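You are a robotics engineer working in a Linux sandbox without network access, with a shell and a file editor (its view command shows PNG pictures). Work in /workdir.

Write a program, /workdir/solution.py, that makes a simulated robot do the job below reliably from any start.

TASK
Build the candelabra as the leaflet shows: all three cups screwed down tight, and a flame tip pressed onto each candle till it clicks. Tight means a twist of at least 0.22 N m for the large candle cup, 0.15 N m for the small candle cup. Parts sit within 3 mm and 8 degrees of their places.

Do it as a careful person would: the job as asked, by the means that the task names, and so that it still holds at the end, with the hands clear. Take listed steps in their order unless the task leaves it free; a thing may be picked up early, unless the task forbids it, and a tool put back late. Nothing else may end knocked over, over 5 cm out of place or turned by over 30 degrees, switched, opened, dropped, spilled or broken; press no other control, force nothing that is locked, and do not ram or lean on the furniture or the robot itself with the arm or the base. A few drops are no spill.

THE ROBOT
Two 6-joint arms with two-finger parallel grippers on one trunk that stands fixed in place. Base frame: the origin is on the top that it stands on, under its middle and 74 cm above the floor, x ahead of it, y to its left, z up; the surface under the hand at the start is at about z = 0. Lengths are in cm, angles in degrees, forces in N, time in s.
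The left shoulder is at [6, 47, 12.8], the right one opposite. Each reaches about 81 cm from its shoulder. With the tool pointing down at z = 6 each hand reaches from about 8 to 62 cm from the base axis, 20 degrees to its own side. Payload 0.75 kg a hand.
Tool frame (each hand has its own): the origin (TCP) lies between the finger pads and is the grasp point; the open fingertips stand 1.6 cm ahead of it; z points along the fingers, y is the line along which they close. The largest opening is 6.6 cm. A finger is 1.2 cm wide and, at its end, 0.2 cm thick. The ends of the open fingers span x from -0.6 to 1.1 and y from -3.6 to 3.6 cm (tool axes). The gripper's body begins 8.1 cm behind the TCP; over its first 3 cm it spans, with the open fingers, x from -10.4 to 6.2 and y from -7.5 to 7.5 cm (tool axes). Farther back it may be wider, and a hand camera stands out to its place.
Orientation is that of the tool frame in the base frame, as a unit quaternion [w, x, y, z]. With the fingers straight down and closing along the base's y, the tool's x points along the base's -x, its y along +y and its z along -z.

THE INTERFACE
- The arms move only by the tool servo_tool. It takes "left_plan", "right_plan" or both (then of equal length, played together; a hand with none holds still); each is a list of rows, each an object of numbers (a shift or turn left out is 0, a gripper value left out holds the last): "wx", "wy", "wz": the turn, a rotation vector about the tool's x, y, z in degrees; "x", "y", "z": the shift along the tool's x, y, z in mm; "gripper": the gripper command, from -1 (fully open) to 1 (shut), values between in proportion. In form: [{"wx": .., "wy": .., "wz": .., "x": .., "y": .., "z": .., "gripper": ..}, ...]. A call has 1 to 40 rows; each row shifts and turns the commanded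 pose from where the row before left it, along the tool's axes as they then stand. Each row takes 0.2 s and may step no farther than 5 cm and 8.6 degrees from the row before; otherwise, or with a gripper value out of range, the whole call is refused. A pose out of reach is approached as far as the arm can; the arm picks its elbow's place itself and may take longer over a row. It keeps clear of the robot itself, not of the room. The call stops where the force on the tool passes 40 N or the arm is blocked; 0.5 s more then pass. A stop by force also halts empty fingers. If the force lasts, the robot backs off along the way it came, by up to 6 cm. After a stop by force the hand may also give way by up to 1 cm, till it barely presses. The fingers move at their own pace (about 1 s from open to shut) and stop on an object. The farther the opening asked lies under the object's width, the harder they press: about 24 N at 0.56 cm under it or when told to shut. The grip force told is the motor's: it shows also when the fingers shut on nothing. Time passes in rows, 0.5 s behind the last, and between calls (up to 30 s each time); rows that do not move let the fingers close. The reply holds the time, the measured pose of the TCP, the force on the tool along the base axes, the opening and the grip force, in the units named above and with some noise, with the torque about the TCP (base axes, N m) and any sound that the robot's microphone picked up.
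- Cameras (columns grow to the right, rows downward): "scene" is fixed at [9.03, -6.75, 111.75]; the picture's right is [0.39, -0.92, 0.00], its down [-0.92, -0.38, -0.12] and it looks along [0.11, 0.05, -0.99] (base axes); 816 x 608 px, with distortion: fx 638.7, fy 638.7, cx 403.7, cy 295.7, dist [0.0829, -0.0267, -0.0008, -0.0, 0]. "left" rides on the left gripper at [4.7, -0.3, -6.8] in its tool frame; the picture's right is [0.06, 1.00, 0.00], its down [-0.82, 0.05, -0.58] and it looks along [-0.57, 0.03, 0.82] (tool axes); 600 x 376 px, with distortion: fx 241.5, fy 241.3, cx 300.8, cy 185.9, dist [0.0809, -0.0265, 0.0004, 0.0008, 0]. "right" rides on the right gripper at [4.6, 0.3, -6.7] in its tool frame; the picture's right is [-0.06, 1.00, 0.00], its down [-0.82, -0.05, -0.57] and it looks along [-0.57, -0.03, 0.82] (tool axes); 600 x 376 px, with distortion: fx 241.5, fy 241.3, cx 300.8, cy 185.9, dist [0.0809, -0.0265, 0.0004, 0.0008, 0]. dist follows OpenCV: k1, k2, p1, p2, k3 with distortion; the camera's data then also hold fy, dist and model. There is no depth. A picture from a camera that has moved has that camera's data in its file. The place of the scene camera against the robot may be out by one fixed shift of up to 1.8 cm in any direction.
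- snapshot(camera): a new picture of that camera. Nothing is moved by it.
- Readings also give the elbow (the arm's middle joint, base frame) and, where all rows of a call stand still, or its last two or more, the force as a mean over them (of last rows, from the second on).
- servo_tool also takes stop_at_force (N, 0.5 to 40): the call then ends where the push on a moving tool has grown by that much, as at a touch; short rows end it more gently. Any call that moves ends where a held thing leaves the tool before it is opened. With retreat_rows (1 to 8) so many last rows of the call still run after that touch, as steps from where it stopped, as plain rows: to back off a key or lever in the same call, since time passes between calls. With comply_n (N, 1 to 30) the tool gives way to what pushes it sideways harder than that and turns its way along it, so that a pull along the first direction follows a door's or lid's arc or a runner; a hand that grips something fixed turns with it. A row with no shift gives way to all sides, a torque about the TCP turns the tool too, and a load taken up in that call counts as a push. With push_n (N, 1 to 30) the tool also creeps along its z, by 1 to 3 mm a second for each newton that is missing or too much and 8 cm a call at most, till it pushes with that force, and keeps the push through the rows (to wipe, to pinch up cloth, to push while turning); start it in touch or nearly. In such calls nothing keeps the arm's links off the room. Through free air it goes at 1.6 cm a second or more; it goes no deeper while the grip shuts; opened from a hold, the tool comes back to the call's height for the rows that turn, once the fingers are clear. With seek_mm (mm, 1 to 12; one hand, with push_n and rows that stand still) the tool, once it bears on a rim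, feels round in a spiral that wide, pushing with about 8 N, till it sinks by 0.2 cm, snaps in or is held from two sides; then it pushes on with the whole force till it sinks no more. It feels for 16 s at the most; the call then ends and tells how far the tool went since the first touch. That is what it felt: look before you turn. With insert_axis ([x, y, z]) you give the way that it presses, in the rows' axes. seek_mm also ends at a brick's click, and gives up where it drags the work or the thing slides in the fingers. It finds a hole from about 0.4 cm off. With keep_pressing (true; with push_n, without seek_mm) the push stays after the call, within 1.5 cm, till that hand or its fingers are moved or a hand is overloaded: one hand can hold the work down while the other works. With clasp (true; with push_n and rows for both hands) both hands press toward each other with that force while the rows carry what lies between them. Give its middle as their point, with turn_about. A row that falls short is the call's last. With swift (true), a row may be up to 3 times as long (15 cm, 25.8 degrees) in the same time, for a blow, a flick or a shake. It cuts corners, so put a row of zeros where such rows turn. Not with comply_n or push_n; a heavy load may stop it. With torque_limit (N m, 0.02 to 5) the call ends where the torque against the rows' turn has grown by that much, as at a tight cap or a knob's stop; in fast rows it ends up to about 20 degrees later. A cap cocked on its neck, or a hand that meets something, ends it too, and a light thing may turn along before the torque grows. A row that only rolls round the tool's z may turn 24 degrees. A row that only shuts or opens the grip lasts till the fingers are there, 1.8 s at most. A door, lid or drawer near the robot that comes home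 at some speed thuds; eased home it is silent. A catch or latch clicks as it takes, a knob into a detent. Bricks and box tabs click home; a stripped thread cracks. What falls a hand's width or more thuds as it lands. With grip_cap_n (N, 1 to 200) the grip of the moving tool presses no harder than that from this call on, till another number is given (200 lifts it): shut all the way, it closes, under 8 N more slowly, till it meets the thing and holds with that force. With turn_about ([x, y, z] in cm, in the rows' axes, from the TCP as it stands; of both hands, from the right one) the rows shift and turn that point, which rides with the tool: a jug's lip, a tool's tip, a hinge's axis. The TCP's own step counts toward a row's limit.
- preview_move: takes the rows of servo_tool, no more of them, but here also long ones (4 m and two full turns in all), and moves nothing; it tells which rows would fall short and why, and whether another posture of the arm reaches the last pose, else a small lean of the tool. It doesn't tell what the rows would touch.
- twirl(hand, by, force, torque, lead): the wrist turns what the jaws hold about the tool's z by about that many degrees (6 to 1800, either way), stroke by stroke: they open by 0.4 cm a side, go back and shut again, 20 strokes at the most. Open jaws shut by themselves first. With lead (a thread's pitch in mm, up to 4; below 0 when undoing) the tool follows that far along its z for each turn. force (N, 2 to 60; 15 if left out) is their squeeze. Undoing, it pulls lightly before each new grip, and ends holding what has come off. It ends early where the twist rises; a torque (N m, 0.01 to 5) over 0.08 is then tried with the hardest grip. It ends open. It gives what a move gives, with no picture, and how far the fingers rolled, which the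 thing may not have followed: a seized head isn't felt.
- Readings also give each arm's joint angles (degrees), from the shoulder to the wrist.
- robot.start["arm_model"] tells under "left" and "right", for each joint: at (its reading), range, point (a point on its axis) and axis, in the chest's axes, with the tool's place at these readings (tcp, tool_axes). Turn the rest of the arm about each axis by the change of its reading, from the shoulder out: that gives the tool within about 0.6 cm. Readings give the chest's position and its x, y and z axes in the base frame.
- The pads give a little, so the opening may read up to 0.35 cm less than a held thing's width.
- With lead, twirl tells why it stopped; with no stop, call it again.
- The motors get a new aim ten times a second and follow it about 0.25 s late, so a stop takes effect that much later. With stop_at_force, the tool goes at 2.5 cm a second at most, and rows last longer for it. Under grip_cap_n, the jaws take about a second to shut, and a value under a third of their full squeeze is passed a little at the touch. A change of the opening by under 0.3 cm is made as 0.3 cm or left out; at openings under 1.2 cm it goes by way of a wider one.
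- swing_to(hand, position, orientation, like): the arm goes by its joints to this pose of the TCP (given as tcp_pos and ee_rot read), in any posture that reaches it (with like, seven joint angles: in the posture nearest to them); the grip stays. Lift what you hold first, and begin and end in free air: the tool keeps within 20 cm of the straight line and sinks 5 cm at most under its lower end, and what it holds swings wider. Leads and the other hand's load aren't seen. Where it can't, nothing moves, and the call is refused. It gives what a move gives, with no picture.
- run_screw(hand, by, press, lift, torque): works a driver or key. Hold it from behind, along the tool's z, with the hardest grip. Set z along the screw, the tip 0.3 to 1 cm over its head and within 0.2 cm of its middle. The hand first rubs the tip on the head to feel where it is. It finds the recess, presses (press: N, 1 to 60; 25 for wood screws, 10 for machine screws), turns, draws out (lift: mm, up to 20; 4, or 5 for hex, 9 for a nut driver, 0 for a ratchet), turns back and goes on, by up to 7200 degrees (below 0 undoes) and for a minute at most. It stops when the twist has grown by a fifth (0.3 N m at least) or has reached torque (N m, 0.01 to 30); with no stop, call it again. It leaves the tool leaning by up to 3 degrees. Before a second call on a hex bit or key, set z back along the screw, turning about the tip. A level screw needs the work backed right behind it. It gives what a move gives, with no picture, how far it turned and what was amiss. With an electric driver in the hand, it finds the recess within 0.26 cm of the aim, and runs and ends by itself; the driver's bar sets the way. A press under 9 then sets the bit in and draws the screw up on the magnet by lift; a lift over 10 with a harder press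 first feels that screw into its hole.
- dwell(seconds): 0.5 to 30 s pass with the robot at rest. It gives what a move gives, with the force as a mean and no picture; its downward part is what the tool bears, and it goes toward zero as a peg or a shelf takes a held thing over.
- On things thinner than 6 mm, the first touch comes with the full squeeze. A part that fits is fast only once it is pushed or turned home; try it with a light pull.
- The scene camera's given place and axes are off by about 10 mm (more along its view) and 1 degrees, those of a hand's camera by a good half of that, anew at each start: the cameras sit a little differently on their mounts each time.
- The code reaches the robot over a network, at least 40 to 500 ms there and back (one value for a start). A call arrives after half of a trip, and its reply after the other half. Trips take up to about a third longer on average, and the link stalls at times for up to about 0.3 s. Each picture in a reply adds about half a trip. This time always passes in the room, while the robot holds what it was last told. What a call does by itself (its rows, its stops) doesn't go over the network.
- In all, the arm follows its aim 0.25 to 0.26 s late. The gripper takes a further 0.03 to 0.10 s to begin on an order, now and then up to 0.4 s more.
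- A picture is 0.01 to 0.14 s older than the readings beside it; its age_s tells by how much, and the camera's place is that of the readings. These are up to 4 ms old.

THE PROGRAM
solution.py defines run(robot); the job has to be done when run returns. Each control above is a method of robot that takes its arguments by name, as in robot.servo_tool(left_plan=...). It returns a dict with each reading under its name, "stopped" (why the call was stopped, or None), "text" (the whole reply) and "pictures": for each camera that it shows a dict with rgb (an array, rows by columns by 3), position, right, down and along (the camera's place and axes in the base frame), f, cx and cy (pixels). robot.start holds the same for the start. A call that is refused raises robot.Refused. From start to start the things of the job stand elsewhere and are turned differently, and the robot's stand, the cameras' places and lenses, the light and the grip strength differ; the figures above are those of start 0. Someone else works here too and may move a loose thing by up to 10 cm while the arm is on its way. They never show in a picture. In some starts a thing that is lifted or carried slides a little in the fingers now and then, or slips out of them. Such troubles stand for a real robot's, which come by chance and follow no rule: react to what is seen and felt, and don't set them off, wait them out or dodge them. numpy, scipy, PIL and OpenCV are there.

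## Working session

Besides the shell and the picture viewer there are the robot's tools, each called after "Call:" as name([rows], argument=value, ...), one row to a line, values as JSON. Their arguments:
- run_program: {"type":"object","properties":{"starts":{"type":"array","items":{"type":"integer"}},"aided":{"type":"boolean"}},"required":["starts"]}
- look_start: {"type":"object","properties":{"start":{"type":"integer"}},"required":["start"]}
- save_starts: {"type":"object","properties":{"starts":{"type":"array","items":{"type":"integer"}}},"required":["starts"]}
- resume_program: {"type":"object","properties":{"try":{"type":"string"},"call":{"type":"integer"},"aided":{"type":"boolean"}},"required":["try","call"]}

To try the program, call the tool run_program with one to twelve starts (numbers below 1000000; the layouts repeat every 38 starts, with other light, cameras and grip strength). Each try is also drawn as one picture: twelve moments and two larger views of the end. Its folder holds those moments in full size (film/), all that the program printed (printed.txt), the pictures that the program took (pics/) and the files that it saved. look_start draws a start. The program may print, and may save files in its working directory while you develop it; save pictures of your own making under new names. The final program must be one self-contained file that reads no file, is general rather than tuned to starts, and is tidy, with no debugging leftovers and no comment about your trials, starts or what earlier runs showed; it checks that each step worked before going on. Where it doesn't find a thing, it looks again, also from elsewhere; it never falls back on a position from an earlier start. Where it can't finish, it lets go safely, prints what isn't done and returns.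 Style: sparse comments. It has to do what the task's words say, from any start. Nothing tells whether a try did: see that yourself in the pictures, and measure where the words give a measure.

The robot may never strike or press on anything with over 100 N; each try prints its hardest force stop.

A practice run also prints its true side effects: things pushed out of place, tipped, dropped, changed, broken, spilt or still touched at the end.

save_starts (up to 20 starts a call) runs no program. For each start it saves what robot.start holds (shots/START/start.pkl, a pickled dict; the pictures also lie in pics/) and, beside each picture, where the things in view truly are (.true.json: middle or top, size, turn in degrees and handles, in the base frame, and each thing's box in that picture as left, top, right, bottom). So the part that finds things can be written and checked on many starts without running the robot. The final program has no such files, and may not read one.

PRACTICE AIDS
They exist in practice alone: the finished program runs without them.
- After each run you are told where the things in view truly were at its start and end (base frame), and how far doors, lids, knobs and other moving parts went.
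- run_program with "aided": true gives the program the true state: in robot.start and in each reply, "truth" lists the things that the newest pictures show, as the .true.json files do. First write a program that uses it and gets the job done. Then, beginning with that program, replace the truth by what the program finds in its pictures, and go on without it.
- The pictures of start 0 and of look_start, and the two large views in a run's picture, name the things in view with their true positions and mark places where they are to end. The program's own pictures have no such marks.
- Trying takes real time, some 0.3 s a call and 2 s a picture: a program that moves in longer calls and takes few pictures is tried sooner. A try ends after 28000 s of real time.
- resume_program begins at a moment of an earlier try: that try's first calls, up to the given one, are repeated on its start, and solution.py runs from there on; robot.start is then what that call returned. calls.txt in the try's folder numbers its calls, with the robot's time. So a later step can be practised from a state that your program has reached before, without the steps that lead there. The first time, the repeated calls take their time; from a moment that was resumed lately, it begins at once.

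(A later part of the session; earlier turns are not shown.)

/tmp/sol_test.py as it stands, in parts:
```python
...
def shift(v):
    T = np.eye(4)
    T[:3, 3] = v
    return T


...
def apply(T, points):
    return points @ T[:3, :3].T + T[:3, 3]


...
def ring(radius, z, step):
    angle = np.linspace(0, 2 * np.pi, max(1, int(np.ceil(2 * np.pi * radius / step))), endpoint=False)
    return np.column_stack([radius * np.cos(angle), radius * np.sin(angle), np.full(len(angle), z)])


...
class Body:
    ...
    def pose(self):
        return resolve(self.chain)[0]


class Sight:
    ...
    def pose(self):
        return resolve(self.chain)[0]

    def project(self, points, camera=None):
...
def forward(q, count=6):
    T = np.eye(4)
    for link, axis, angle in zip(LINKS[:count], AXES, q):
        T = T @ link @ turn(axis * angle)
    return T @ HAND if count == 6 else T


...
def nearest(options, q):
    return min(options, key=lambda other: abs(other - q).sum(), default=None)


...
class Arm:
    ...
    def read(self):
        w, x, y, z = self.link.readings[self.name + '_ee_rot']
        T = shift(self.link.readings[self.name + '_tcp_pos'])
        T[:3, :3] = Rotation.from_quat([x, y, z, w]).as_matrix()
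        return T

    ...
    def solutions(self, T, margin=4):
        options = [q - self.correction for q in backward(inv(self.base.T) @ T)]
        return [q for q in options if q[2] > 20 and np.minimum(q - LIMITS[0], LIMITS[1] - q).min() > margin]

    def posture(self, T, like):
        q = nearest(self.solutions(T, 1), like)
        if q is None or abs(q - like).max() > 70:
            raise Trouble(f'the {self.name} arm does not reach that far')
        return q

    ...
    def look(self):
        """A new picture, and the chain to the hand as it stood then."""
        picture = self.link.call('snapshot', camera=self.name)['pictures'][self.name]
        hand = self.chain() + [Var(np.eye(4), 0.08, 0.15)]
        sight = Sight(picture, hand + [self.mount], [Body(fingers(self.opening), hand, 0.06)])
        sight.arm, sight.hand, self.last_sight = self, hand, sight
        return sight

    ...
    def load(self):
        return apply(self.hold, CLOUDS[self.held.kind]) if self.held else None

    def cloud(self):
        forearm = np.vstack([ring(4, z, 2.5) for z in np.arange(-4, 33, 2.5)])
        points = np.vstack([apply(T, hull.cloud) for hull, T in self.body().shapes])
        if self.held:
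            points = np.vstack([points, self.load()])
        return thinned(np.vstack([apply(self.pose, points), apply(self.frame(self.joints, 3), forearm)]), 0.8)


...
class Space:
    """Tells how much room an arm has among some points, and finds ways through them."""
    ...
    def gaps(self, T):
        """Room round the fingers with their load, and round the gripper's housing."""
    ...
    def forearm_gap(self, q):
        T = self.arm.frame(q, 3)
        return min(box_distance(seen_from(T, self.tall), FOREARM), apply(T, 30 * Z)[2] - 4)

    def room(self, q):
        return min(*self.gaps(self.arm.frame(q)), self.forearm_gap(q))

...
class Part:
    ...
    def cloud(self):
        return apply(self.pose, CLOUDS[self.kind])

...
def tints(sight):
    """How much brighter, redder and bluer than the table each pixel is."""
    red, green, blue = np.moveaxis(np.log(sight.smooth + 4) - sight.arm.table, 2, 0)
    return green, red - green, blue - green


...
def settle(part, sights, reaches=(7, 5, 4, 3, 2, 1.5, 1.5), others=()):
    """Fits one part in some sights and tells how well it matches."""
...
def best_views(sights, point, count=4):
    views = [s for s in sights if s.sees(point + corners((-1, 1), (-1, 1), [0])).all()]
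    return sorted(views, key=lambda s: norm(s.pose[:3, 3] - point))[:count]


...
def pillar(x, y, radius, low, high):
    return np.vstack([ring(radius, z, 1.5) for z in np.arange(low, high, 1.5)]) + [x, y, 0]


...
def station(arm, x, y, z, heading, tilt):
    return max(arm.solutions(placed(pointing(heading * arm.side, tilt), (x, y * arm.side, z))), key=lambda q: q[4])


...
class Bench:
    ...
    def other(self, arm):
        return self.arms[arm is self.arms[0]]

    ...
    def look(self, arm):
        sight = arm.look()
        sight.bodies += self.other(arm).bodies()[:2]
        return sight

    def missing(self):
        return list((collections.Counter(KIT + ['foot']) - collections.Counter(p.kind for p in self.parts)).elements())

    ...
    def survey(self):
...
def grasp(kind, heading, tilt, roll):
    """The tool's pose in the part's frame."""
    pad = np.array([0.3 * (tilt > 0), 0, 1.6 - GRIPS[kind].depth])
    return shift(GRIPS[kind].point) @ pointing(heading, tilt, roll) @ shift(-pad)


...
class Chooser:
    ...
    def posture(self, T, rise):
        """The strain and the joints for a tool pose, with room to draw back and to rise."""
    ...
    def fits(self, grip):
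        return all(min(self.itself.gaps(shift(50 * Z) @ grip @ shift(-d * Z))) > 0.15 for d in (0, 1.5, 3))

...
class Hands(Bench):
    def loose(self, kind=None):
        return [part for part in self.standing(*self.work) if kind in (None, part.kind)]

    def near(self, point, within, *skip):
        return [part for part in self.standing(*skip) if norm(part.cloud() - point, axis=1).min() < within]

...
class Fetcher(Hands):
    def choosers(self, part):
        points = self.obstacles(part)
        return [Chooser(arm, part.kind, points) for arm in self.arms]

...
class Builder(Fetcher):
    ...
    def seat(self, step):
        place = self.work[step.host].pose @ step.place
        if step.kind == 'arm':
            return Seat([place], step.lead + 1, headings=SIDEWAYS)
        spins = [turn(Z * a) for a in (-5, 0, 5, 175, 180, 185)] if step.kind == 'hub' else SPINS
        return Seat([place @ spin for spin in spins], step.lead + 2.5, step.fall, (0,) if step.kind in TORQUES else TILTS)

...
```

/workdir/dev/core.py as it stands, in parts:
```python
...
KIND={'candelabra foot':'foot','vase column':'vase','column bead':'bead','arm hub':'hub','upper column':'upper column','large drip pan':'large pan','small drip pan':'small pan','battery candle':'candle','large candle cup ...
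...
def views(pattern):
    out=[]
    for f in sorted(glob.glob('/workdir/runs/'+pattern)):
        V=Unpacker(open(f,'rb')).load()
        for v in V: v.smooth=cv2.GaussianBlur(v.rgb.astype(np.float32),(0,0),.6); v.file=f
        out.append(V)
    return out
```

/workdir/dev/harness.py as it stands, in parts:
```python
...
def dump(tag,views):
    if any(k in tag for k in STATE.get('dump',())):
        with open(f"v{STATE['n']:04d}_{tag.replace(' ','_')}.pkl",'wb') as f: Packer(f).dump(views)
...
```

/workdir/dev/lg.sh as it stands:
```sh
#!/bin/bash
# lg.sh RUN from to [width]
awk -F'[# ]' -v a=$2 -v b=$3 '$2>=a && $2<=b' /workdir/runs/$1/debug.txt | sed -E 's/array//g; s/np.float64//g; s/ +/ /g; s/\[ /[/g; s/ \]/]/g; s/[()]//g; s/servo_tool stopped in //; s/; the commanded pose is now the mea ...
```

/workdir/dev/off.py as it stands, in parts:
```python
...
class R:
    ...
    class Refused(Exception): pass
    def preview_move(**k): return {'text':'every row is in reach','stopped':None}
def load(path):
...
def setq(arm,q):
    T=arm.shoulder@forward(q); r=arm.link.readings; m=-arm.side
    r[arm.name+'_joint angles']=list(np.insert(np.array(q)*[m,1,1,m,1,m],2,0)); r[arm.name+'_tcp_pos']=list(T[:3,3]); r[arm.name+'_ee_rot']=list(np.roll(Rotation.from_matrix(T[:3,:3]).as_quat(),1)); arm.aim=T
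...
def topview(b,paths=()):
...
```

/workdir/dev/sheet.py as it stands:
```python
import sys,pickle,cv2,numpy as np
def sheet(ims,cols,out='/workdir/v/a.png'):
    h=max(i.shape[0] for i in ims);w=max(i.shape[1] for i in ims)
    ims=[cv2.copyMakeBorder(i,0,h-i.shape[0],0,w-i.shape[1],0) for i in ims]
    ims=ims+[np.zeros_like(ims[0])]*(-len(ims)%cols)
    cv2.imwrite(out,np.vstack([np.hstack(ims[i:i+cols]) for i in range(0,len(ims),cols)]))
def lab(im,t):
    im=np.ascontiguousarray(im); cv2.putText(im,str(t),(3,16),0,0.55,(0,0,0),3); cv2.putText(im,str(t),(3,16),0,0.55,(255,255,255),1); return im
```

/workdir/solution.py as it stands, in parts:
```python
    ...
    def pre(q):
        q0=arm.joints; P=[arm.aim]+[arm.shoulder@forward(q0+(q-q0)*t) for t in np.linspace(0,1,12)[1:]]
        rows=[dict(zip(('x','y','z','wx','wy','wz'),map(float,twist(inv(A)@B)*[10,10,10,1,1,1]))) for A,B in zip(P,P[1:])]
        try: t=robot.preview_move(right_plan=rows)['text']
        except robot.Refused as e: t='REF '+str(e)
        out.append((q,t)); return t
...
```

View /workdir/runs/042_start70/n1507_found.jpg

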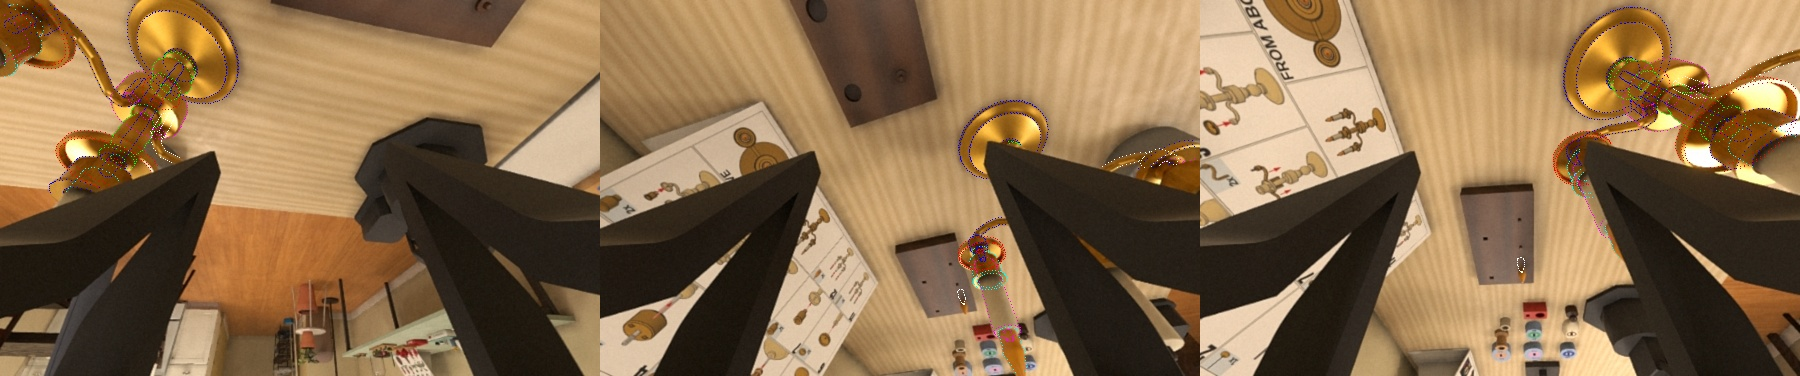

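```bash
cd /workdir; cat dev/replay.py; ls runs/*/log.pkl | wc -l; ls -la runs/042*/log.pkl | head -3; grep -l replay dev/t*.py; cat dev/t27.py
```

```text
import sys; sys.path.insert(0,'/workdir/dev')
from core import *
class FakeLink:
    def __init__(s,start): s.readings=start; s.entry=None
    def call(s,name,**k): return {'pictures':{s.entry['cam']:s.entry['pic']}}
def load(run,n=None):
    d=pickle.load(open(f'/workdir/runs/{run}/log.pkl','rb')); link=FakeLink(d['start'])
    arms={'left':Arm(link,'left',1),'right':Arm(link,'right',-1)}; S=[]
    for e in d['log'][:n]:
        link.entry=e; link.readings=e['state']; s=arms[e['cam']].look(); s.arm=arms[e['cam']]; s.entry=e
        o=arms['right' if e['cam']=='left' else 'left']; s.bodies.append(o.body()); S.append(s)
    return d,arms,S
RUNS=['012_start%d'%k for k in (3,10,18,27,32,39)]
33
-rw-r--r-- 1 agent agent 17823942 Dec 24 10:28 runs/042_start42/log.pkl
-rw-r--r-- 1 agent agent 17824116 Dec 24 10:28 runs/042_start43/log.pkl
-rw-r--r-- 1 agent agent 17824035 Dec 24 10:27 runs/042_start48/log.pkl
dev/t13.py
dev/t14.py
dev/t15.py
dev/t16.py
dev/t17.py
dev/t18.py
dev/t19.py
dev/t21.py
from core import *
import sys
def load(run):
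    D=pickle.load(open(f'/workdir/runs/{run}/log.pkl','rb')); b,n=pickle.load(open(f'/workdir/runs/{run}/ck_survey.pkl','rb')); S=[]
    for e in D['log']:
        b.link.readings=e['state']; a=b.arms[e['cam']=='right']; hand=a.chain()+[Var(np.eye(4),.08,.15)]
        s=Sight(e['pic'],hand+[a.mount],[Body(fingers(a.opening),hand,.06)]); s.arm=a; s.hand=hand; s.bodies+=b.other(a).bodies()[:2]; S.append(s)
    return b,S
if __name__=='__main__':
  for run in ('033_start27','033_start2','033_start14'):
    b,S=load(run); sift=cv2.SIFT_create(); F=[sift.detectAndCompute(cv2.resize(s.rgb,None,fx=2,fy=2),None) for s in S]; P=[]
    for i,j in itertools.combinations(range(len(S)),2):
        for m,n in cv2.BFMatcher().knnMatch(F[i][1],F[j][1],2):
            if m.distance<.7*n.distance:
                r1=S[i].rays((np.array(F[i][0][m.queryIdx].pt)-.5)/2); r2=S[j].rays((np.array(F[j][0][m.trainIdx].pt)-.5)/2); e1,e2=S[i].pose[:3,3],S[j].pose[:3,3]
                t=np.linalg.lstsq(np.c_[r1,-r2],e2-e1,rcond=None)[0]; p,q=e1+r1*t[0],e2+r2*t[1]
                if between(r1,r2)>8 and norm(p-q)<.3 and t.min()>5 and 48<p[0]<80 and abs(p[1])<22 and p[2]>1: P.append(p)
    P=np.array(P); r=optimize.least_squares(lambda v:v[0]+v[1]*P[:,2]+v[2]*P[:,1]-P[:,0],[55,.3,0],loss='cauchy',f_scale=.3); ok=abs(r.fun)<.6
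    f=b.fixed[(b.fixed[:,0]>48)&(abs(b.fixed[:,1])<15)]
    print(run,len(P),ok.sum(),r.x,P[ok].min(0),P[ok].max(0),'map front',np.sort(f[:,0])[20])
```

```bash
cd /workdir; cat > dev/surv.py <<'E'
import sys; sys.path.insert(0,'/workdir/dev')
from core import *
import core,json
core.note=lambda *a:None
class FakeLink:
    def __init__(s,start): s.readings=start; s.entry=None; s.robot=None
    def call(s,name,**k): return {'pictures':{s.entry['cam']:s.entry['pic']}}
def layout(n):
    T={}
    for f in glob.glob(f'/workdir/shots/{n%38}/pics/*.true.json'):
        J=json.load(open(f)); J=J['things'] if isinstance(J,dict) else J
        for t in J:
            if t['name'] in KIND: T[(KIND[t['name']],*np.round(t['centre']))]=np.array(t['centre'])
    return [(k[0],v) for k,v in T.items()]
def replay(run):
    d=pickle.load(open(f'/workdir/runs/{run}/log.pkl','rb'))
    b=Builder(type('R',(),dict(start=d['start']))); link=FakeLink(d['start']); b.link=link
    for a in b.arms: a.link=link; a.travel=lambda q:True
    def tour(k):
        S=[]
        for e in d['log'][:22]:
            link.entry=e; link.readings=e['state']; S.append(b.look(b.arms[e['cam']=='right']))
        b.S=S; return S
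    b.tour=tour; b.survey(); return b
def report(run,b):
    T=layout(int(run.split('start')[1])); bad=[]
    for k,c in T:
        P=[p for p in b.parts if p.kind==k]; p=min(P,key=lambda p:norm(p.centre-c),default=None)
        if p is None or norm(p.centre-c)>(1.5 if k=='arm' else .9): bad.append((k,c,p and p.centre))
    print(run,len(T),'missing',b.missing(),bad,flush=True)
if __name__=='__main__':
    for run in sys.argv[1:]:
        t=time.time(); b=replay(run); report(run,b); print('   ',round(time.time()-t),[(p.kind,round(s,2)) for p in b.parts[1:] for s in [settle(p,best_views(b.S,p.centre),(2,1.5),b.near(p.centre,8,p))] if s<.6])
E
python3 dev/surv.py 042_start70 & python3 dev/surv.py 042_start56; wait; ls runs/*/log.pkl | cut -d/ -f2 | tr '\n' ' '
```

```text
042_start56 16 missing [] []
    45 []
042_start70 16 missing [] []
    77 [('flame', np.float64(0.29)), ('arm', np.float64(0.59))]
005_start1 006_start1 006_start115 006_start77 007_start2 011_start1 011_start2 011_start3 011_start40 012_start10 012_start18 012_start27 012_start3 012_start32 012_start39 013_start18 019_start18 032_start14 032_start2 032_start27 033_start14 033_start2 033_start27 042_start42 042_start43 042_start48 042_start56 042_start58 042_start61 042_start65 042_start70 042_start72 042_start74 
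```

```bash
cd /workdir; for s in 42 48 74; do echo == $s; dev/lg.sh 042_start$s 1 99999 | grep -E 'PLAN|TROUBLE|reached|STOP' | tail -9 | cut -c1-210; done; cat solution.py; tail -30 runs/043*/printed.txt | cut -c1-250
```

```text
== 42
#1075 PLAN small cup [16.83 -39.82 1.7] right False cost 2.55 tilt 15.0 fall 0.0 [14. 2. 0.] [46. -19. 153. -5. 59. -23.] [84. 27. 92. -9. 50. -133.]
#1087 reached 2.34 [0.09, -0.74, -2.24], [-0.07, 0.06, -0.43]
#1087 TROUBLE the fingers do not get round the small cup | take < fetch < bring < fit < attempt
#1098 PLAN small cup [16.81 -39.87 1.7] right False cost 2.57 tilt 15.0 fall 0.0 [14. 2. 0.] [46. -19. 153. -5. 59. -23.] [84. 27. 92. -9. 50. -133.]
#1110 reached 2.34 [-0.03, -0.63, -2.26], [-0.05, 0.08, -0.1]
#1110 TROUBLE the fingers do not get round the small cup | take < fetch < bring < fit < attempt
#1121 PLAN small cup [16.87 -39.84 1.7] right False cost 2.55 tilt 15.0 fall 0.0 [14. 2. 0.] [46. -19. 153. -5. 59. -24.] [84. 27. 92. -9. 50. -133.]
#1133 reached 2.25 [-0.03, -0.59, -2.18], [-0.19, -0.36, -0.31]
#1133 TROUBLE the fingers do not get round the small cup | take < fetch < bring < fit < attempt
== 48
#264 PLAN bead [16.57 -31.19 1.] right True cost 3.17 tilt 45.0 fall 0.0 [20.61 -8.92 7.79] [15. 2. 149. 43. 62. -153.] [50. 24. 93. 40. 86. -126.]
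#275 reached 1.3 [-0.63, 0.65, -0.94], [0.02, -0. , 0.]
#275 TROUBLE the fingers do not get round the bead | take < fetch < bring < fit < attempt
#285 PLAN bead [16.52 -31.22 1.] right True cost 3.17 tilt 45.0 fall 0.0 [20.52 -8.92 7.81] [15. 2. 149. 43. 62. -153.] [50. 24. 93. 40. 86. -126.]
#296 reached 1.27 [-0.67, 0.63, -0.88], [-0.16, 0.01, 0.23]
#296 TROUBLE the fingers do not get round the bead | take < fetch < bring < fit < attempt
#306 PLAN bead [16.52 -31.22 1.] right True cost 3.17 tilt 45.0 fall 0.0 [20.58 -8.92 7.78] [15. 2. 149. 43. 62. -153.] [50. 24. 93. 40. 86. -126.]
#317 reached 1.15 [-0.58, 0.57, -0.81], [-0.24, -0.19, 0.19]
#317 TROUBLE the fingers do not get round the bead | take < fetch < bring < fit < attempt
== 74
#976 PLAN small cup [18.1 -36.15 1.7] right False cost 1.15 tilt 0.0 fall 0.0 [16. -4. 0.] [42. -24. 154. 2. 50. 42.] [77. 24. 94. 2. 61. 62.]
#988 reached 1.56 [-0.04, -0.01, -1.56], [-0.02, 0.02, -0.22]
#988 TROUBLE the fingers do not get round the small cup | take < fetch < bring < fit < attempt
#999 PLAN small cup [18.12 -36.1 1.7] right False cost 1.15 tilt 0.0 fall 0.0 [16. -4. 0.] [42. -24. 154. 2. 49. 42.] [77. 24. 94. 2. 61. 62.]
#1011 reached 1.61 [0.06, -0.08, -1.61], [-0.08, 0.13, 0.24]
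#1011 TROUBLE the fingers do not get round the small cup | take < fetch < bring < fit < attempt
#1022 PLAN small cup [18.13 -36.12 1.7] right False cost 1.15 tilt 0.0 fall 0.0 [16. -4. 0.] [42. -24. 154. 2. 49. 42.] [77. 24. 94. 2. 61. 62.]
#1034 reached 1.59 [0.04, -0.05, -1.59], [-0.17, 0.11, -0.22]
#1034 TROUBLE the fingers do not get round the small cup | take < fetch < bring < fit < attempt
import sys; sys.path.insert(0,'/workdir/dev')
from harness import *
def run(robot):
    b=Builder(robot); arm=b.arms[1]; d=np.random.default_rng(0); out=[]
    arm.travel(station(arm,*REST))
    def pre(q):
        q0=arm.joints; P=[arm.aim]+[arm.shoulder@forward(q0+(q-q0)*t) for t in np.linspace(0,1,12)[1:]]
        rows=[dict(zip(('x','y','z','wx','wy','wz'),map(float,twist(inv(A)@B)*[10,10,10,1,1,1]))) for A,B in zip(P,P[1:])]
        try: t=robot.preview_move(right_plan=rows)['text']
        except robot.Refused as e: t='REF '+str(e)
        out.append((q,t)); return t
    for q in ([46,-19,153,-5,59,-24],[15,2,149,43,62,-153],[42,-24,155,2,50,42],[42,-24,155,2,50,-138],[46,-8,153,111,66,-147]): dbg(q,pre(np.array(q,float)))
    while len(out)<420:
        r,a=d.uniform(9,26),d.uniform(-30,130); p=np.array([6+r*np.cos(np.radians(a)),-47+r*np.sin(np.radians(a)),d.uniform(1.5,9)])
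        T=placed(pointing(d.uniform(0,360),d.choice([0,0,15,25,35,45,55]),d.choice([0,180])),p)
        Q=[q for q in arm.solutions(T) if q[4]>15 and q[2]>135]
        if Q: pre(Q[0])
    pickle.dump(out,open('pre.pkl','wb'))
```

```bash
cd /workdir; cat > /tmp/a.py <<'E'
exec(open('/workdir/dev/off.py').read())
import re
D=pickle.load(open(glob.glob('/workdir/runs/043*/pre.pkl')[0],'rb'))
print(collections.Counter(re.sub(r'[-\d.]+','N',t)[-230:] for q,t in D).most_common(5))
sh=shift((6,-47,12.8))
rows=[]
for q,t in D:
    T=shift(-np.array([6,-47,0]))@sh@forward(q); rows.append((T,'no clear' in t,'every row' in t,q))
print(sum(r[1] for r in rows),sum(r[2] for r in rows),len(rows))
pickle.dump(rows,open('/tmp/rows.pkl','wb'))
E
python3 /tmp/a.py; head -c 1500 runs/043*/debug.txt
```

```text
[('every row is in reach', 197), ("right hand would fall short: row N, N, N (row N: the arm would meet the robot's body; short by N cm and N degrees; no clear posture reaches the last pose from here)", 57), ("right hand would fall short: row N, N (row N: the arm would meet the robot's body; short by N cm and N degrees; no clear posture reaches the last pose from here)", 56), ("right hand would fall short: row N (row N: the arm would meet the robot's body; short by N cm and N degrees; no clear posture reaches the last pose from here; it does with the tool turned by [N, N, N] degrees about the base axes)", 47), ("right hand would fall short: row N, N, N, N (row N: the arm would meet the robot's body; short by N cm and N degrees; no clear posture reaches the last pose from here)", 25)]
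223 197 420
#1 [46, -19, 153, -5, 59, -24] right hand would fall short: row 11 (row 11: the arm would meet the robot's body; short by 2.0 cm and 4.0 degrees; no clear posture reaches the last pose from here)
#1 [15, 2, 149, 43, 62, -153] right hand would fall short: row 11 (row 11: the arm would meet the robot's body; short by 0.8 cm and 3.0 degrees; no clear posture reaches the last pose from here; it does with the tool turned by [-13.0, -2.0, 7.0] degrees about the base axes)
#1 [42, -24, 155, 2, 50, 42] right hand would fall short: row 11 (row 11: the arm would meet the robot's body; short by 2.0 cm and 3.0 degrees; no clear posture reaches the last pose from here; it does with the tool turned by [-30.0, 1.0, 1.0] degrees about the base axes)
#1 [42, -24, 155, 2, 50, -138] right hand would fall short: row 10, 11 (row 10: the arm would meet the robot's body; short by 1.2 cm and 7.0 degrees; no clear posture reaches the last pose from here; it does with the tool turned by [-30.0, 1.0, 1.0] degrees about the base axes)
#1 [46, -8, 153, 111, 66, -147] every row is in reach
```

```bash
cd /workdir; cat > /tmp/a.py <<'E'
exec(open('/workdir/dev/off.py').read())
rows=pickle.load(open('/tmp/rows.pkl','rb')); y=np.array([r[1] for r in rows])
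b=load('042_start70/ck_17.pkl'); arm=b.arms[1]
def dome(r,z0): return np.vstack([ring(np.sqrt(r*r-max(z-z0,0)**2),z,1.2) for z in np.arange(1,z0+r,1.)])
for r,z0 in [(0,0),(10.5,4.8),(11.2,4.8),(11.8,4.8),(11.2,6),(12,3),(12,2)]:
    P=np.vstack([pillar(0,0,11,1,2),pillar(0,0,7.5,1,22)]+([dome(r,z0)] if r else []))
    for op in (4.9,):
        S=Space(arm,P,op); G=np.array([S.gaps(T) for T,*_ in rows]); pred=(G[:,0]<.12)|(G[:,1]<.6)
        print(r,z0,op,'blocked but passed',(y&~pred).sum(),'free but refused',(~y&pred).sum(),'ok',(~y&~pred).sum())
E
python3 /tmp/a.py
```

```text
0 0 4.9 blocked but passed 43 free but refused 25 ok 172
10.5 4.8 4.9 blocked but passed 24 free but refused 30 ok 167
11.2 4.8 4.9 blocked but passed 13 free but refused 34 ok 163
11.8 4.8 4.9 blocked but passed 5 free but refused 41 ok 156
11.2 6 4.9 blocked but passed 6 free but refused 41 ok 156
12 3 4.9 blocked but passed 11 free but refused 36 ok 161
12 2 4.9 blocked but passed 17 free but refused 31 ok 166
```

```bash
cd /workdir; cat > /tmp/a.py <<'E'
exec(open('/workdir/dev/off.py').read())
b=load('042_start56/ck_7.pkl')
for a in b.arms: setq(a,station(a,*REST))
step=STEPS[7]; seat=b.seat(step); part=b.loose('arm')[0]
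print(part.pose.round(2), apply(part.pose,GRIPS['arm'].point), part.cloud().min(0),part.cloud().max(0))
for c in b.choosers(part):
    ok=[]
    for tilt in TILTS+(90,100,115,130):
        for h in range(0,360,15):
            for roll in (0,180):
                g=grasp('arm',h,tilt,roll); T=part.pose@g
                s,q=c.posture(T,4)
                if s<25 and c.fits(g):
                    G=np.min([c.open.gaps(T@shift(-d*Z)) for d in (0,2,4,6)],0)
                    ok.append((round(G[0],2),round(G[1],1),round(s,1),tilt,h,roll))
    print(c.arm.name,len(ok),[tuple(map(float,o)) for o in sorted(ok)[::-1][:14]])
topview(b)
E
python3 /tmp/a.py; dev/lg.sh 042_start56 1 99999 | grep -E 'PLAN arm|TROUBLE|SURVEY' | cut -c1-200; ls runs/042_start56 | grep found; grep -A12 '"candle arm"' shots/18/pics/000_scene.true.json | tr -d ' \n' | cut -c1-600
```

```text
[[-0.86 -0.14  0.49 36.89]
 [ 0.51 -0.28  0.81 11.29]
 [ 0.02  0.95  0.32  1.52]
 [ 0.    0.    0.    1.  ]] [33.74 18.34  3.17] [32.72 10.97  1.14] [38.78 20.07  4.15]
left 309 [(0.02, 4.5, 0.9, 90.0, 300.0, 180.0), (0.02, 4.5, 0.9, 90.0, 300.0, 0.0), (0.02, 4.5, 0.2, 80.0, 300.0, 180.0), (0.02, 4.5, 0.2, 80.0, 300.0, 0.0), (0.02, 1.4, 0.2, 130.0, 270.0, 0.0), (0.01, 4.5, 0.0, 65.0, 300.0, 180.0), (0.01, 4.5, 0.0, 65.0, 300.0, 0.0), (-0.0, 2.6, 0.1, 115.0, 270.0, 180.0), (-0.01, 6.3, 0.0, 90.0, 285.0, 180.0), (-0.01, 5.9, 0.0, 90.0, 285.0, 0.0), (-0.01, 4.3, 0.0, 55.0, 300.0, 180.0), (-0.01, 4.3, 0.0, 55.0, 300.0, 0.0), (-0.02, 5.5, 0.0, 100.0, 285.0, 180.0), (-0.02, 5.2, 0.0, 100.0, 285.0, 0.0)]
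right 11 [(0.02, 1.4, 6.2, 130.0, 270.0, 0.0), (-0.0, 2.6, 0.6, 115.0, 270.0, 180.0), (-0.03, 1.5, 0.7, 130.0, 255.0, 0.0), (-0.03, -1.5, 0.8, 130.0, 255.0, 180.0), (-0.04, 4.2, 0.5, 115.0, 270.0, 0.0), (-0.05, 3.9, 1.5, 115.0, 255.0, 0.0), (-0.05, 2.1, 1.1, 115.0, 255.0, 180.0), (-0.07, 1.1, 0.9, 130.0, 240.0, 0.0), (-0.15, -2.1, 0.9, 130.0, 240.0, 180.0), (-0.35, -0.6, 2.6, 130.0, 225.0, 0.0), (-0.35, -2.7, 2.2, 130.0, 225.0, 180.0)]
#49 SURVEY missing [] ['foot', [28.1 , -1.76, 9.85], 'arm', [9.9 , 28.26, 0.74], 'arm', [35.58, 15.73, 2.65]]
#579 PLAN arm [9.9 28.26 0.74] left False cost 2.23 tilt 65.0 fall 0.0 [27.32 9.43 0.9] [-97. 1. 137. 25. 58. -153.] [-80. 29. 94. 31. 56. -97.]
#617 PLAN arm [24.21 6.07 0.71] right True cost 2.63 tilt 65.0 fall 0.0 [22.44 -10.51 10.18] [81. 43. 68. -26. 71. 91.] [52. -14. 145. 98. 41. 56.]
#675 TROUBLE the arm sits 0.2 cm too high | confirm < fit < attempt
#712 TROUBLE neither hand can take the arm to its place | fetch < bring < fit < attempt
#720 TROUBLE neither hand can take the arm to its place | fetch < bring < fit < attempt
#726 TROUBLE neither hand can take the arm to its place | fetch < bring < fit < attempt
#732 TROUBLE neither hand can take the arm to its place | fetch < bring < fit < attempt
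#738 TROUBLE neither hand can take the arm to its place | fetch < bring < fit < attempt
#744 TROUBLE neither hand can take the arm to its place | fetch < bring < fit < attempt
n0684_found.jpg
n0720_found.jpg
n0726_found.jpg
n0732_found.jpg
n0738_found.jpg
n0744_found.jpg
{"time_s":0.0,"things":[{"name":"candelabrafoot","centre":[28.2,-1.6,9.9],"size":[12.0,12.0,19.7],"yaw":121.0,"tilt":0,"foot_top_z":[0.0,19.7],"box":[337,242,406,310]},{"name":"vasecolumn","centre":[46.0,10.9,2.4],"size":[3.8,3.8,4.8],"yaw":178.0,"tilt":0,"foot_top_z":[0.0,4.8],"box":[293,157,315,184]},{"name":"columnbead","centre":[10.2,-11.8,1.0],"size":[3.2,3.2,2.0],"yaw":-161.0,"tilt":0,"foot_top_z":[0.0,2.0],"box":[418,374,437,394]},{"name":"armhub","centre":[23.5,30.1,1.4],"size":[5.4,5.4,2.8],"yaw":133.0,"tilt":0,"foot_top_z":[0.0,2.8],"box":[161,277,198,310]},{"name":"uppercolumn","cen
```

View /workdir/v/a.png

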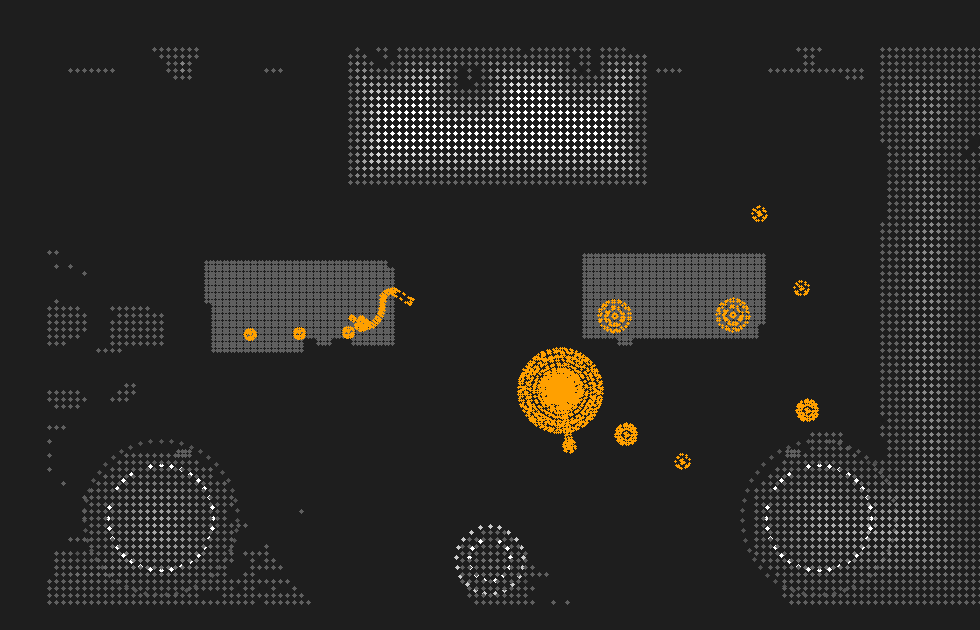

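```bash
cd /workdir; dev/lg.sh 042_start72 1400 99999 | grep -vE '  c |hold' | cut -c1-230 | head -30; cat > /tmp/a.py <<'E'
exec(open('/workdir/dev/off.py').read())
S,goal=pickle.load(open('/workdir/runs/042_start72/route_1518.pkl','rb')); arm=S.arm; q=arm.joints
print(q,goal,S.gaps(arm.pose),S.forearm_gap(q),S.room(goal),arm.pose.round(2),arm.opening)
b=load('042_start72/ck_16.pkl'); print(b.other(b.arms[1]).pose[:3,3])
for name,d in (('back',-arm.pose[:3,2]),('up',Z),('x',X),('-x',-X),('y',Y),('-y',-Y)):
    print(name,[round(S.room(nearest(arm.solutions(shift(d*k)@arm.pose,-20),q)),1) if arm.solutions(shift(d*k)@arm.pose,-20) else None for k in (1,2,4,6,9)])
topview(b,[arm.cloud(),b.arms[0].cloud()])
E
python3 /tmp/a.py
```

```text
#1410 gauge f73 h70 sc67 lc82 uc0 a81 c81 sp68 c83 sp73 a85 sc71 v0 b0 lp63 foot [-0.1 -0.07 0.09 0.39 -0.02 0.08] held [0.93, 0.7] [0. -0. -0.01 0.08 -0.01 0.04] doubt [0.65 0.33 0.31]
#1413 c 2.15 2.18 [0.1 1.1] [0.1 -4.6 0.5] 5.2
#1414 c 1.8 1.75 [-0.2 -0.9] [0. -3.6 0.6] 5.2
#1415 c 1.5 1.53 [-0.3 0.9] [0.1 -3.1 0.2] 3.4
#1416 c 1.2 1.09 [-0.3 -0.2] [0.3 -2.4 0.2] 4.4
#1417 c 0.95 1.03 [0.9 0.3] [-0.1 -2. 0.4] 5.1
#1418 c 0.7 0.84 [0.3 -0.7] [-0.1 -1.4 -0.2] 4.8
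#1419 c 0.45 0.36 [-0.3 0.7] [0.1 -0.9 -0.1] 3.9
#1420 c 0.2 0.14 [-0.6 -0.5] [0.2 -0.2 -0.3] 5.4
#1421 c -0.05 -0.1 [-0.6 -0.] [-0.1 0.1 0.] 3.9
#1422 c -0.3 -0.25 [-0.1 0.3] [0.1 0.2 -0.1] 4.6
#1423 c -0.55 -0.64 [0.1 -0.] [0.1 1. -0.1] 4.0
#1424 c -0.8 -0.9 [-0.5 -0.2] [0.1 1.8 0.] 2.6
#1424 entered 0.9 [[22.6, -10.5, 24.2], 4.0, 2] [[22.7, -10.5, 9.9], -64.0, 0]
#1426 stuck 0.53 [1.7, 1.9, 0.7]
#1427 down 0.35
#1429 stuck 0.32 [-1.1, -1.9, -1.4]
#1430 down 0.33
#1432 stuck 0.32 [-0.9, -2.7, 3.7]
#1433 down 0.31
#1435 stuck 0.3 [-1.2, -5.6, 4.2]
#1436 down 0.31
#1438 stuck 0.31 [-0.7, -1.2, 8.8]
#1439 down 0.29
#1441 stuck 0.29 [0.6, -1.0, 11.7]
#1442 down 0.28
#1451 gauge f85 h63 sc78 lc72 uc66 a67 c83 c67 sp69 c76 sp83 a83 sc64 v30 b0 lp77 foot [-0.03 0.06 0.09 0.24 0.01 -0.03]
#1451 CONFIRM candle 0.67 [0.01 0.02 0.03 0.13 -0.18 -0.] [22.22 -10.55 23.65] [[22.7, -10.5, 23.6], 4.0, 0] [[22.7, -10.5, 9.9], -64.0, 0]
#1452 CHECKPOINT 15 cpu 174.66 t 2023.2 11:10 MB 259
#1452 PLAN flame [32.22 26.39 3.7] left True cost 2.13 tilt 35.0 fall 0.0 [28.85 -5.87 23.5] [-26. 26. 97. -20. 88. -18.] [-60. 20. 64. -20. 63. -149.]
[ 86.9  39.2  75.9 -29.2  99.4  99.6] [  7.51 -28.37 114.7   -2.66  91.61 -23.52] (np.float64(1.8681499572403633), np.float64(2.1914772824480018)) 2.048427772066881 12.069631342938026 [[-0.87  0.3   0.4  17.9 ]
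 [ 0.01  0.82 -0.58 -8.16]
 [-0.5  -0.5  -0.71  5.72]
 [ 0.    0.    0.    1.  ]] 0.0
[26.02 -2.56 29.75]
back [np.float64(2.2), np.float64(1.8), np.float64(1.0), np.float64(0.3), np.float64(-0.8)]
up [np.float64(1.7), np.float64(1.6), np.float64(1.2), np.float64(0.8), np.float64(0.4)]
x [np.float64(0.9), np.float64(0.3), np.float64(-0.2), np.float64(-0.6), np.float64(-1.3)]
-x [np.float64(1.5), np.float64(0.8), np.float64(-1.1), np.float64(-3.0), np.float64(-3.4)]
y [np.float64(2.1), np.float64(2.1), np.float64(2.2), np.float64(2.2), np.float64(1.0)]
-y [np.float64(1.3), np.float64(0.5), np.float64(-0.7), np.float64(-1.7), np.float64(-1.7)]
```

View /workdir/v/a.png

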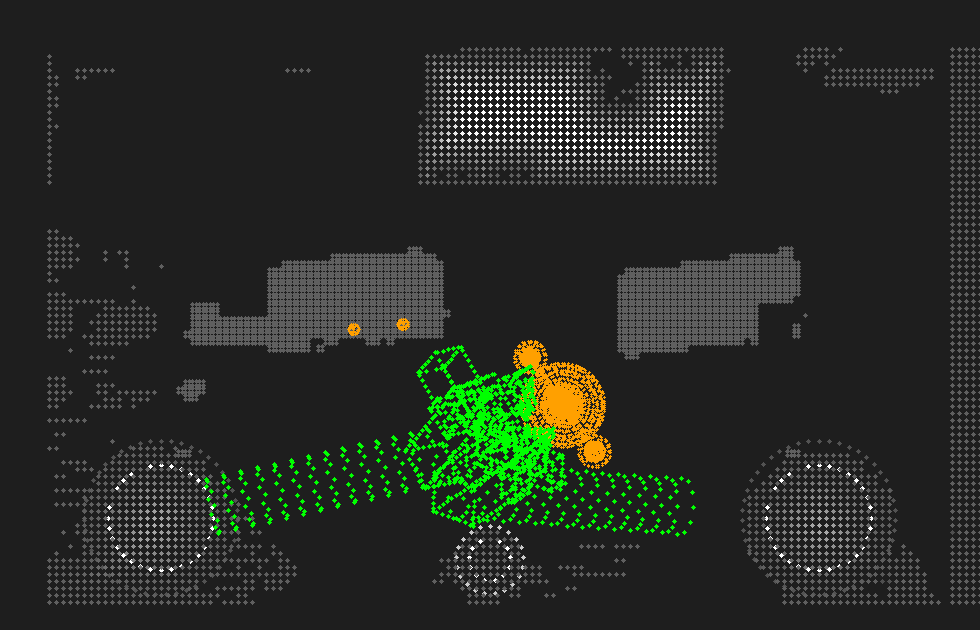

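```bash
cd /workdir; for s in 42 43 48 56 58 61 65 70 72 74; do echo == $s; dev/lg.sh 042_start$s 1 99999 | grep -E 'TROUBLE|SOUND|STOP' | grep -vE 'neither|do not get round|snap|twist|torque' | cut -c1-150 | head -9; done; n=$(grep -n 'slipped' runs/042_start61/debug.txt | head -1 | cut -d: -f1); sed -n "$((n-9)),$((n+2))p" runs/042_start61/debug.txt | cut -c1-220
```

```text
== 42
== 43
#107 STOP row 6 right hand: the force on the tool passed its limit at 40 N the readings are from after the stop
#107 TROUBLE the arm met something on its way | travel < <genexpr> < <genexpr> < go < set_down < prepare < attempt
#679 TROUBLE the arm sits 0.3 cm too high | confirm < fit < attempt
#1266 STOP row 2 right hand: it sank and bears again, or is held from two sides
#1276 TROUBLE the candle sits 0.5 cm too high | confirm < fit < attempt
#1471 STOP row 2 left hand: it sank and bears again, or is held from two sides
#1536 STOP row 2 left hand: it sank and bears again, or is held from two sides
#1600 STOP row 2 left hand: it sank and bears again, or is held from two sides
== 48
== 56
#675 TROUBLE the arm sits 0.2 cm too high | confirm < fit < attempt
== 58
#1329 STOP row 2 left hand: it sank and bears again, or is held from two sides
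#1395 STOP row 2 right hand: it sank and bears again, or is held from two sides
#1461 STOP row 2 left hand: it sank and bears again, or is held from two sides
== 61
#246 TROUBLE the hub is not where it was | resight < take < fetch < bring < fit < attempt
#635 STOP row 9 left hand: the held thing left the tool
#635 SOUND heard thud
#635 TROUBLE the arm met something on its way | travel < <genexpr> < <genexpr> < go < plug < bring < fit < attempt
#741 TROUBLE the arm is not where it was | resight < set_down < fetch < bring < fit < attempt
== 65
#1346 STOP row 2 left hand: it sank and bears again, or is held from two sides
#1412 STOP row 2 left hand: it sank and bears again, or is held from two sides
#1477 STOP row 2 left hand: it sank and bears again, or is held from two sides
== 70
#1422 STOP row 2 left hand: it sank and bears again, or is held from two sides
#1486 STOP row 2 left hand: it sank and bears again, or is held from two sides
== 72
#90 TROUBLE the vase is not where it was | resight < take < fetch < bring < fit < attempt
#201 STOP row 3 right hand: the held thing left the tool
#201 TROUBLE the hand met something | creep < lift < fetch < bring < fit < attempt
#418 TROUBLE the large pan is not where it was | resight < take < fetch < bring < fit < attempt
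#1506 STOP row 2 left hand: it sank and bears again, or is held from two sides
#1518 TROUBLE the right arm finds no free way | route < route < <genexpr> < go < rest < take < fetch < bring < fit < attempt
#1518 TROUBLE the right arm finds no free way | route < route < <genexpr> < go < rest < search < attempt
#1518 TROUBLE the right arm finds no free way | route < route < <genexpr> < go < rest < search < attempt
#1518 TROUBLE the right arm finds no free way | route < route < <genexpr> < go < rest < search < attempt
== 74
#391 STOP row 23 right hand: the held thing left the tool
#391 SOUND heard thud
#391 TROUBLE the arm met something on its way | travel < <genexpr> < <genexpr> < go < thread < bring < fit < attemptsed: invalid option -- '9'
Usage: sed [OPTION]... {script-only-if-no-other-script} [input-file]...

  -n, --quiet, --silent
                 suppress automatic printing of pattern space
      --debug
                 annotate program execution
  -e script, --expression=script
                 add the script to the commands to be executed
  -f script-file, --file=script-file
                 add the contents of script-file to the commands to be executed
  --follow-symlinks
                 follow symlinks when processing in place
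  -i[SUFFIX], --in-place[=SUFFIX]
                 edit files in place (makes backup if SUFFIX supplied)
  -l N, --line-length=N
                 specify the desired line-wrap length for the 'l' command
  --posix
                 disable all GNU extensions.
  -E, -r, --regexp-extended
                 use extended regular expressions in the script
                 (for portability use POSIX -E).
  -s, --separate
                 consider files as separate rather than as a single,
                 continuous long stream.
      --sandbox
                 operate in sandbox mode (disable e/r/w commands).
  -u, --unbuffered
                 load minimal amounts of data from the input files and flush
                 the output buffers more often
  -z, --null-data
                 separate lines by NUL characters
      --help     display this help and exit
      --version  output version information and exit

If no -e, --expression, -f, or --file option is given, then the first
non-option argument is taken as the sed script to interpret.  All
remaining arguments are names of input files; if no input files are
specified, then the standard input is read.

GNU sed home page: <https://www.gnu.org/software/sed/>.
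General help using GNU software: <https://www.gnu.org/gethelp/>.
```

```bash
cd /workdir; dev/lg.sh 042_start61 600 760 | grep -vE '  c ' | cut -c1-200 | head -30; ls runs/042_start61/film; grep -n -E '^ *(63[3-7]) ' runs/042_start61/calls.txt | cut -c1-200; ls runs/042_start61 | grep -E '^n06[2-9]'
```

```text
#609 gauge f83 b77 v61 uc65 lc64 lp49 h66 foot [0.12 -0.12 0.1 -0.39 -0.49 -2.11]
#609 gauge f84 b78 v62 uc67 lc58 lp53 h67 foot [-0. 0.01 0.1 -0.41 -0.52 0.59]
#611 gauge f79 b0 v50 uc77 lc81 lp83 h84 foot [0.02 -0.02 0.13 0.02 -0.23 0.5]
#611 CONFIRM large cup 0.81 [-0.01 0.03 0.02 -0.35 -0.15 0.] [20.03 -11.81 20.38] [[19.8, -11.7, 20.3], 45.0, 0] [[19.8, -11.7, 9.9], 6.0, 0]
#612 CHECKPOINT 6 cpu 84.21 t 834.0 10:39 MB 259
#612 PLAN arm [53.65 22.44 0.72] left True cost 2.98 tilt 65.0 fall 0.0 [21.71 -11.41 10.25] [-15. 50. 54. -25. 89. -39.] [-59. 25. 92. -86. 31. 98.]
#617 resight arm 0.76 [53.49 22.52 0.69] tilt 89.64 [[53.3, 22.2, 0.7], 116.0, 90]
#621 resight arm 0.71 [53.5 22.56 0.67] tilt 89.49 [[53.3, 22.2, 0.7], 116.0, 90]
#627 reached 0.25 [-0.09, -0.05, -0.23], [-0.18, 0.13, 0.]
#634 hold arm [0.77 0.75 0.71] open 1.63 [-0.02 0.01 0.17 0.01 -0.05 -0.03]
#635 STOP row 9 left hand: the held thing left the tool
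#635 SOUND heard thud
#635 TROUBLE the arm met something on its way | travel < <genexpr> < <genexpr> < go < plug < bring < fit < attempt
#642 gauge f79 b59 v59 uc82 lc76 lp77 h72 foot [0.04 -0.01 0.12 -0.16 -0.34 0.12]
#642 gauge f78 b59 v59 uc80 lc71 lp78 h71 foot [0. -0. 0.12 -0.16 -0.35 1.6]
#642 review flame 0.8 [26.06 10.56 3.7]
#642 review small cup 0.87 [40.34 -12.33 1.7]
#642 review candle 0.66 [16.62 -25.31 3.36]
#642 review arm 0.76 [42.89 4.01 1.53]
#642 review candle 0.73 [43.13 -4.42 3.36]
#642 review small pan 0.89 [32.77 -44.03 2.59]
#642 FOUND [] missing ['arm']
#655 gauge f77 b67 v76 uc80 lc0 lp0 h65 foot [-0.07 0.07 0.07 -0.22 -0.12 0.23]
#655 gauge f77 b67 v76 uc80 lc0 lp0 h66 foot [-0. -0. 0.07 -0.21 -0.13 1.88]
#655 review flame 0.84 [26.04 10.58 3.7]
#655 review flame 0.89 [26.68 17.56 3.7]
#655 review small cup 0.82 [40.4 -12.29 1.71]
#655 review flame 0.78 [27.32 24.53 3.7]
#655 review small pan 0.66 [35.53 -27.29 2.56]
#655 review candle 0.7 [16.62 -25.35 3.36]
00_0s.png
01_49s.png
02_83s.png
03_171s.png
04_236s.png
05_363s.png
06_502s.png
07_731s.png
08_854s.png
09_1076s.png
10_1271s.png
11_1529s.png
633:633 864.7 s servo_tool
634:634 864.8 s snapshot
635:635 867.9 s servo_tool
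636:636 871.5 s servo_tool
637:637 877.4 s servo_tool
n0621_see_arm.jpg
n0634_hold_arm.jpg
n0642_found.jpg
n0642_gauge_work.jpg
n0655_found.jpg
n0655_gauge_work.jpg
n0671_found.jpg
n0671_gauge_work.jpg
n0679_found.jpg
n0679_gauge_work.jpg
n0689_found.jpg
n0689_gauge_work.jpg
```

```bash
cd /workdir; ls runs/042_start74/v*found*; cat > /tmp/a.py <<'E'
exec(open('/workdir/dev/off.py').read())
V=views('042_start74/v*found*')[-1]; print(len(V))
p=np.array([37.2,-19.1,1]); ims=[]
for s in best_views(V,p,6):
    u=s.project(p).astype(int); x0,y0=max(0,u[0]-60),max(0,u[1]-50); c=(slice(y0,y0+100),slice(x0,x0+120))
    br,red,blue=tints(s); im=[s.rgb[c][...,::-1]]+[cv2.cvtColor((128+k*400).clip(0,255).astype(np.uint8)[c],cv2.COLOR_GRAY2BGR) for k in (blue-red,)]
    ims.append(cv2.resize(np.vstack(im),None,fx=2.5,fy=2.5,interpolation=cv2.INTER_CUBIC))
sheet(ims,6,'/workdir/v/a.png')
E
python3 /tmp/a.py
```

```text
runs/042_start74/v0398_found.pkl
3
```

View /workdir/v/a.png

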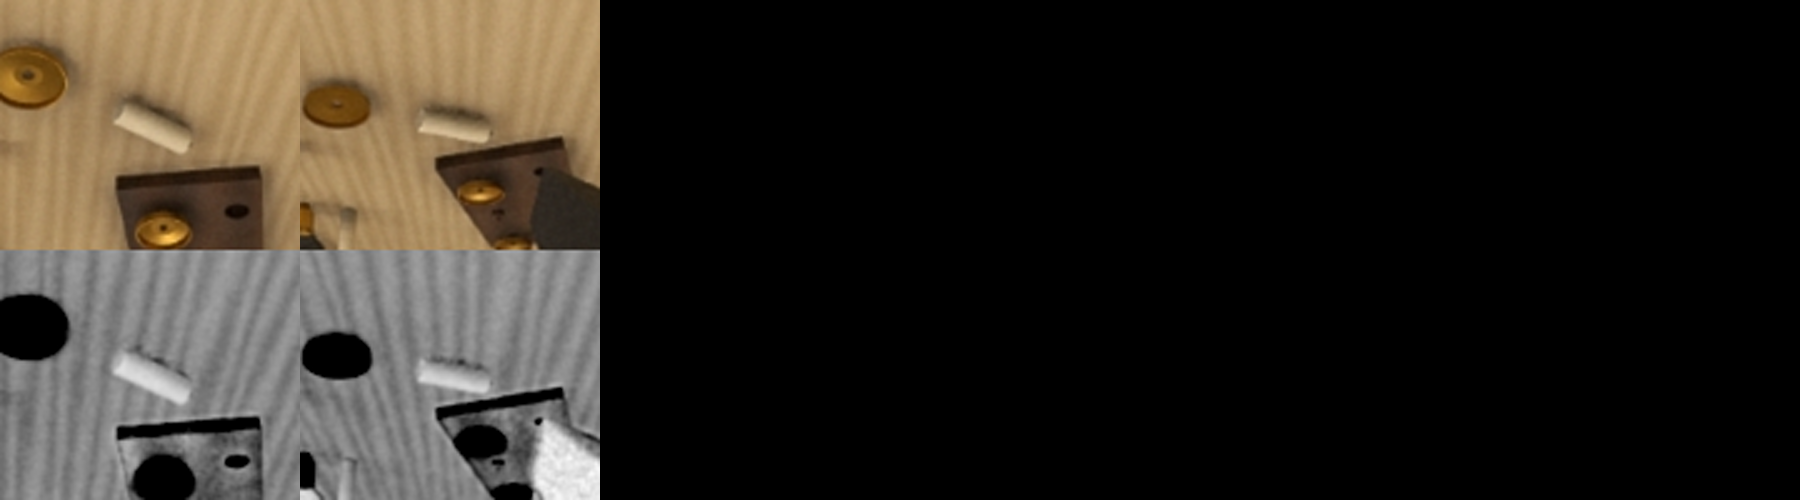

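```bash
cd /workdir; cat > /tmp/a.py <<'E'
exec(open('/workdir/dev/off.py').read())
V=views('042_start74/v*found*')[-1]
p=np.array([37.2,-19.1,1]); ims=[]
for s in best_views(V,p,6):
    u=s.project(p).astype(int); x0,y0=max(0,u[0]-25),max(0,u[1]-20); c=(slice(y0,y0+40),slice(x0,x0+50))
    ims.append(cv2.resize(s.rgb[c][...,::-1],None,fx=9,fy=9,interpolation=cv2.INTER_CUBIC))
V=views('042_start70/v1409*')[0]
for s in V:
    b=[b for b in s.bodies if b.shapes is SHAPES['candle']]; p=min((apply(x.pose,6*Z) for x in b),key=lambda p:norm(p-s.pose[:3,3]))
    u=s.project(p).astype(int); x0,y0=max(0,u[0]-50),max(0,u[1]-40); c=(slice(y0,y0+80),slice(x0,x0+100))
    ims.append(cv2.resize(s.rgb[c][...,::-1],None,fx=4.5,fy=4.5,interpolation=cv2.INTER_CUBIC))
sheet(ims,4,'/workdir/v/a.png')
E
python3 /tmp/a.py; grep -o 'battery candle[^}]*' runs/042_start74/printed.txt | head -3
```

```text
(no output)
```

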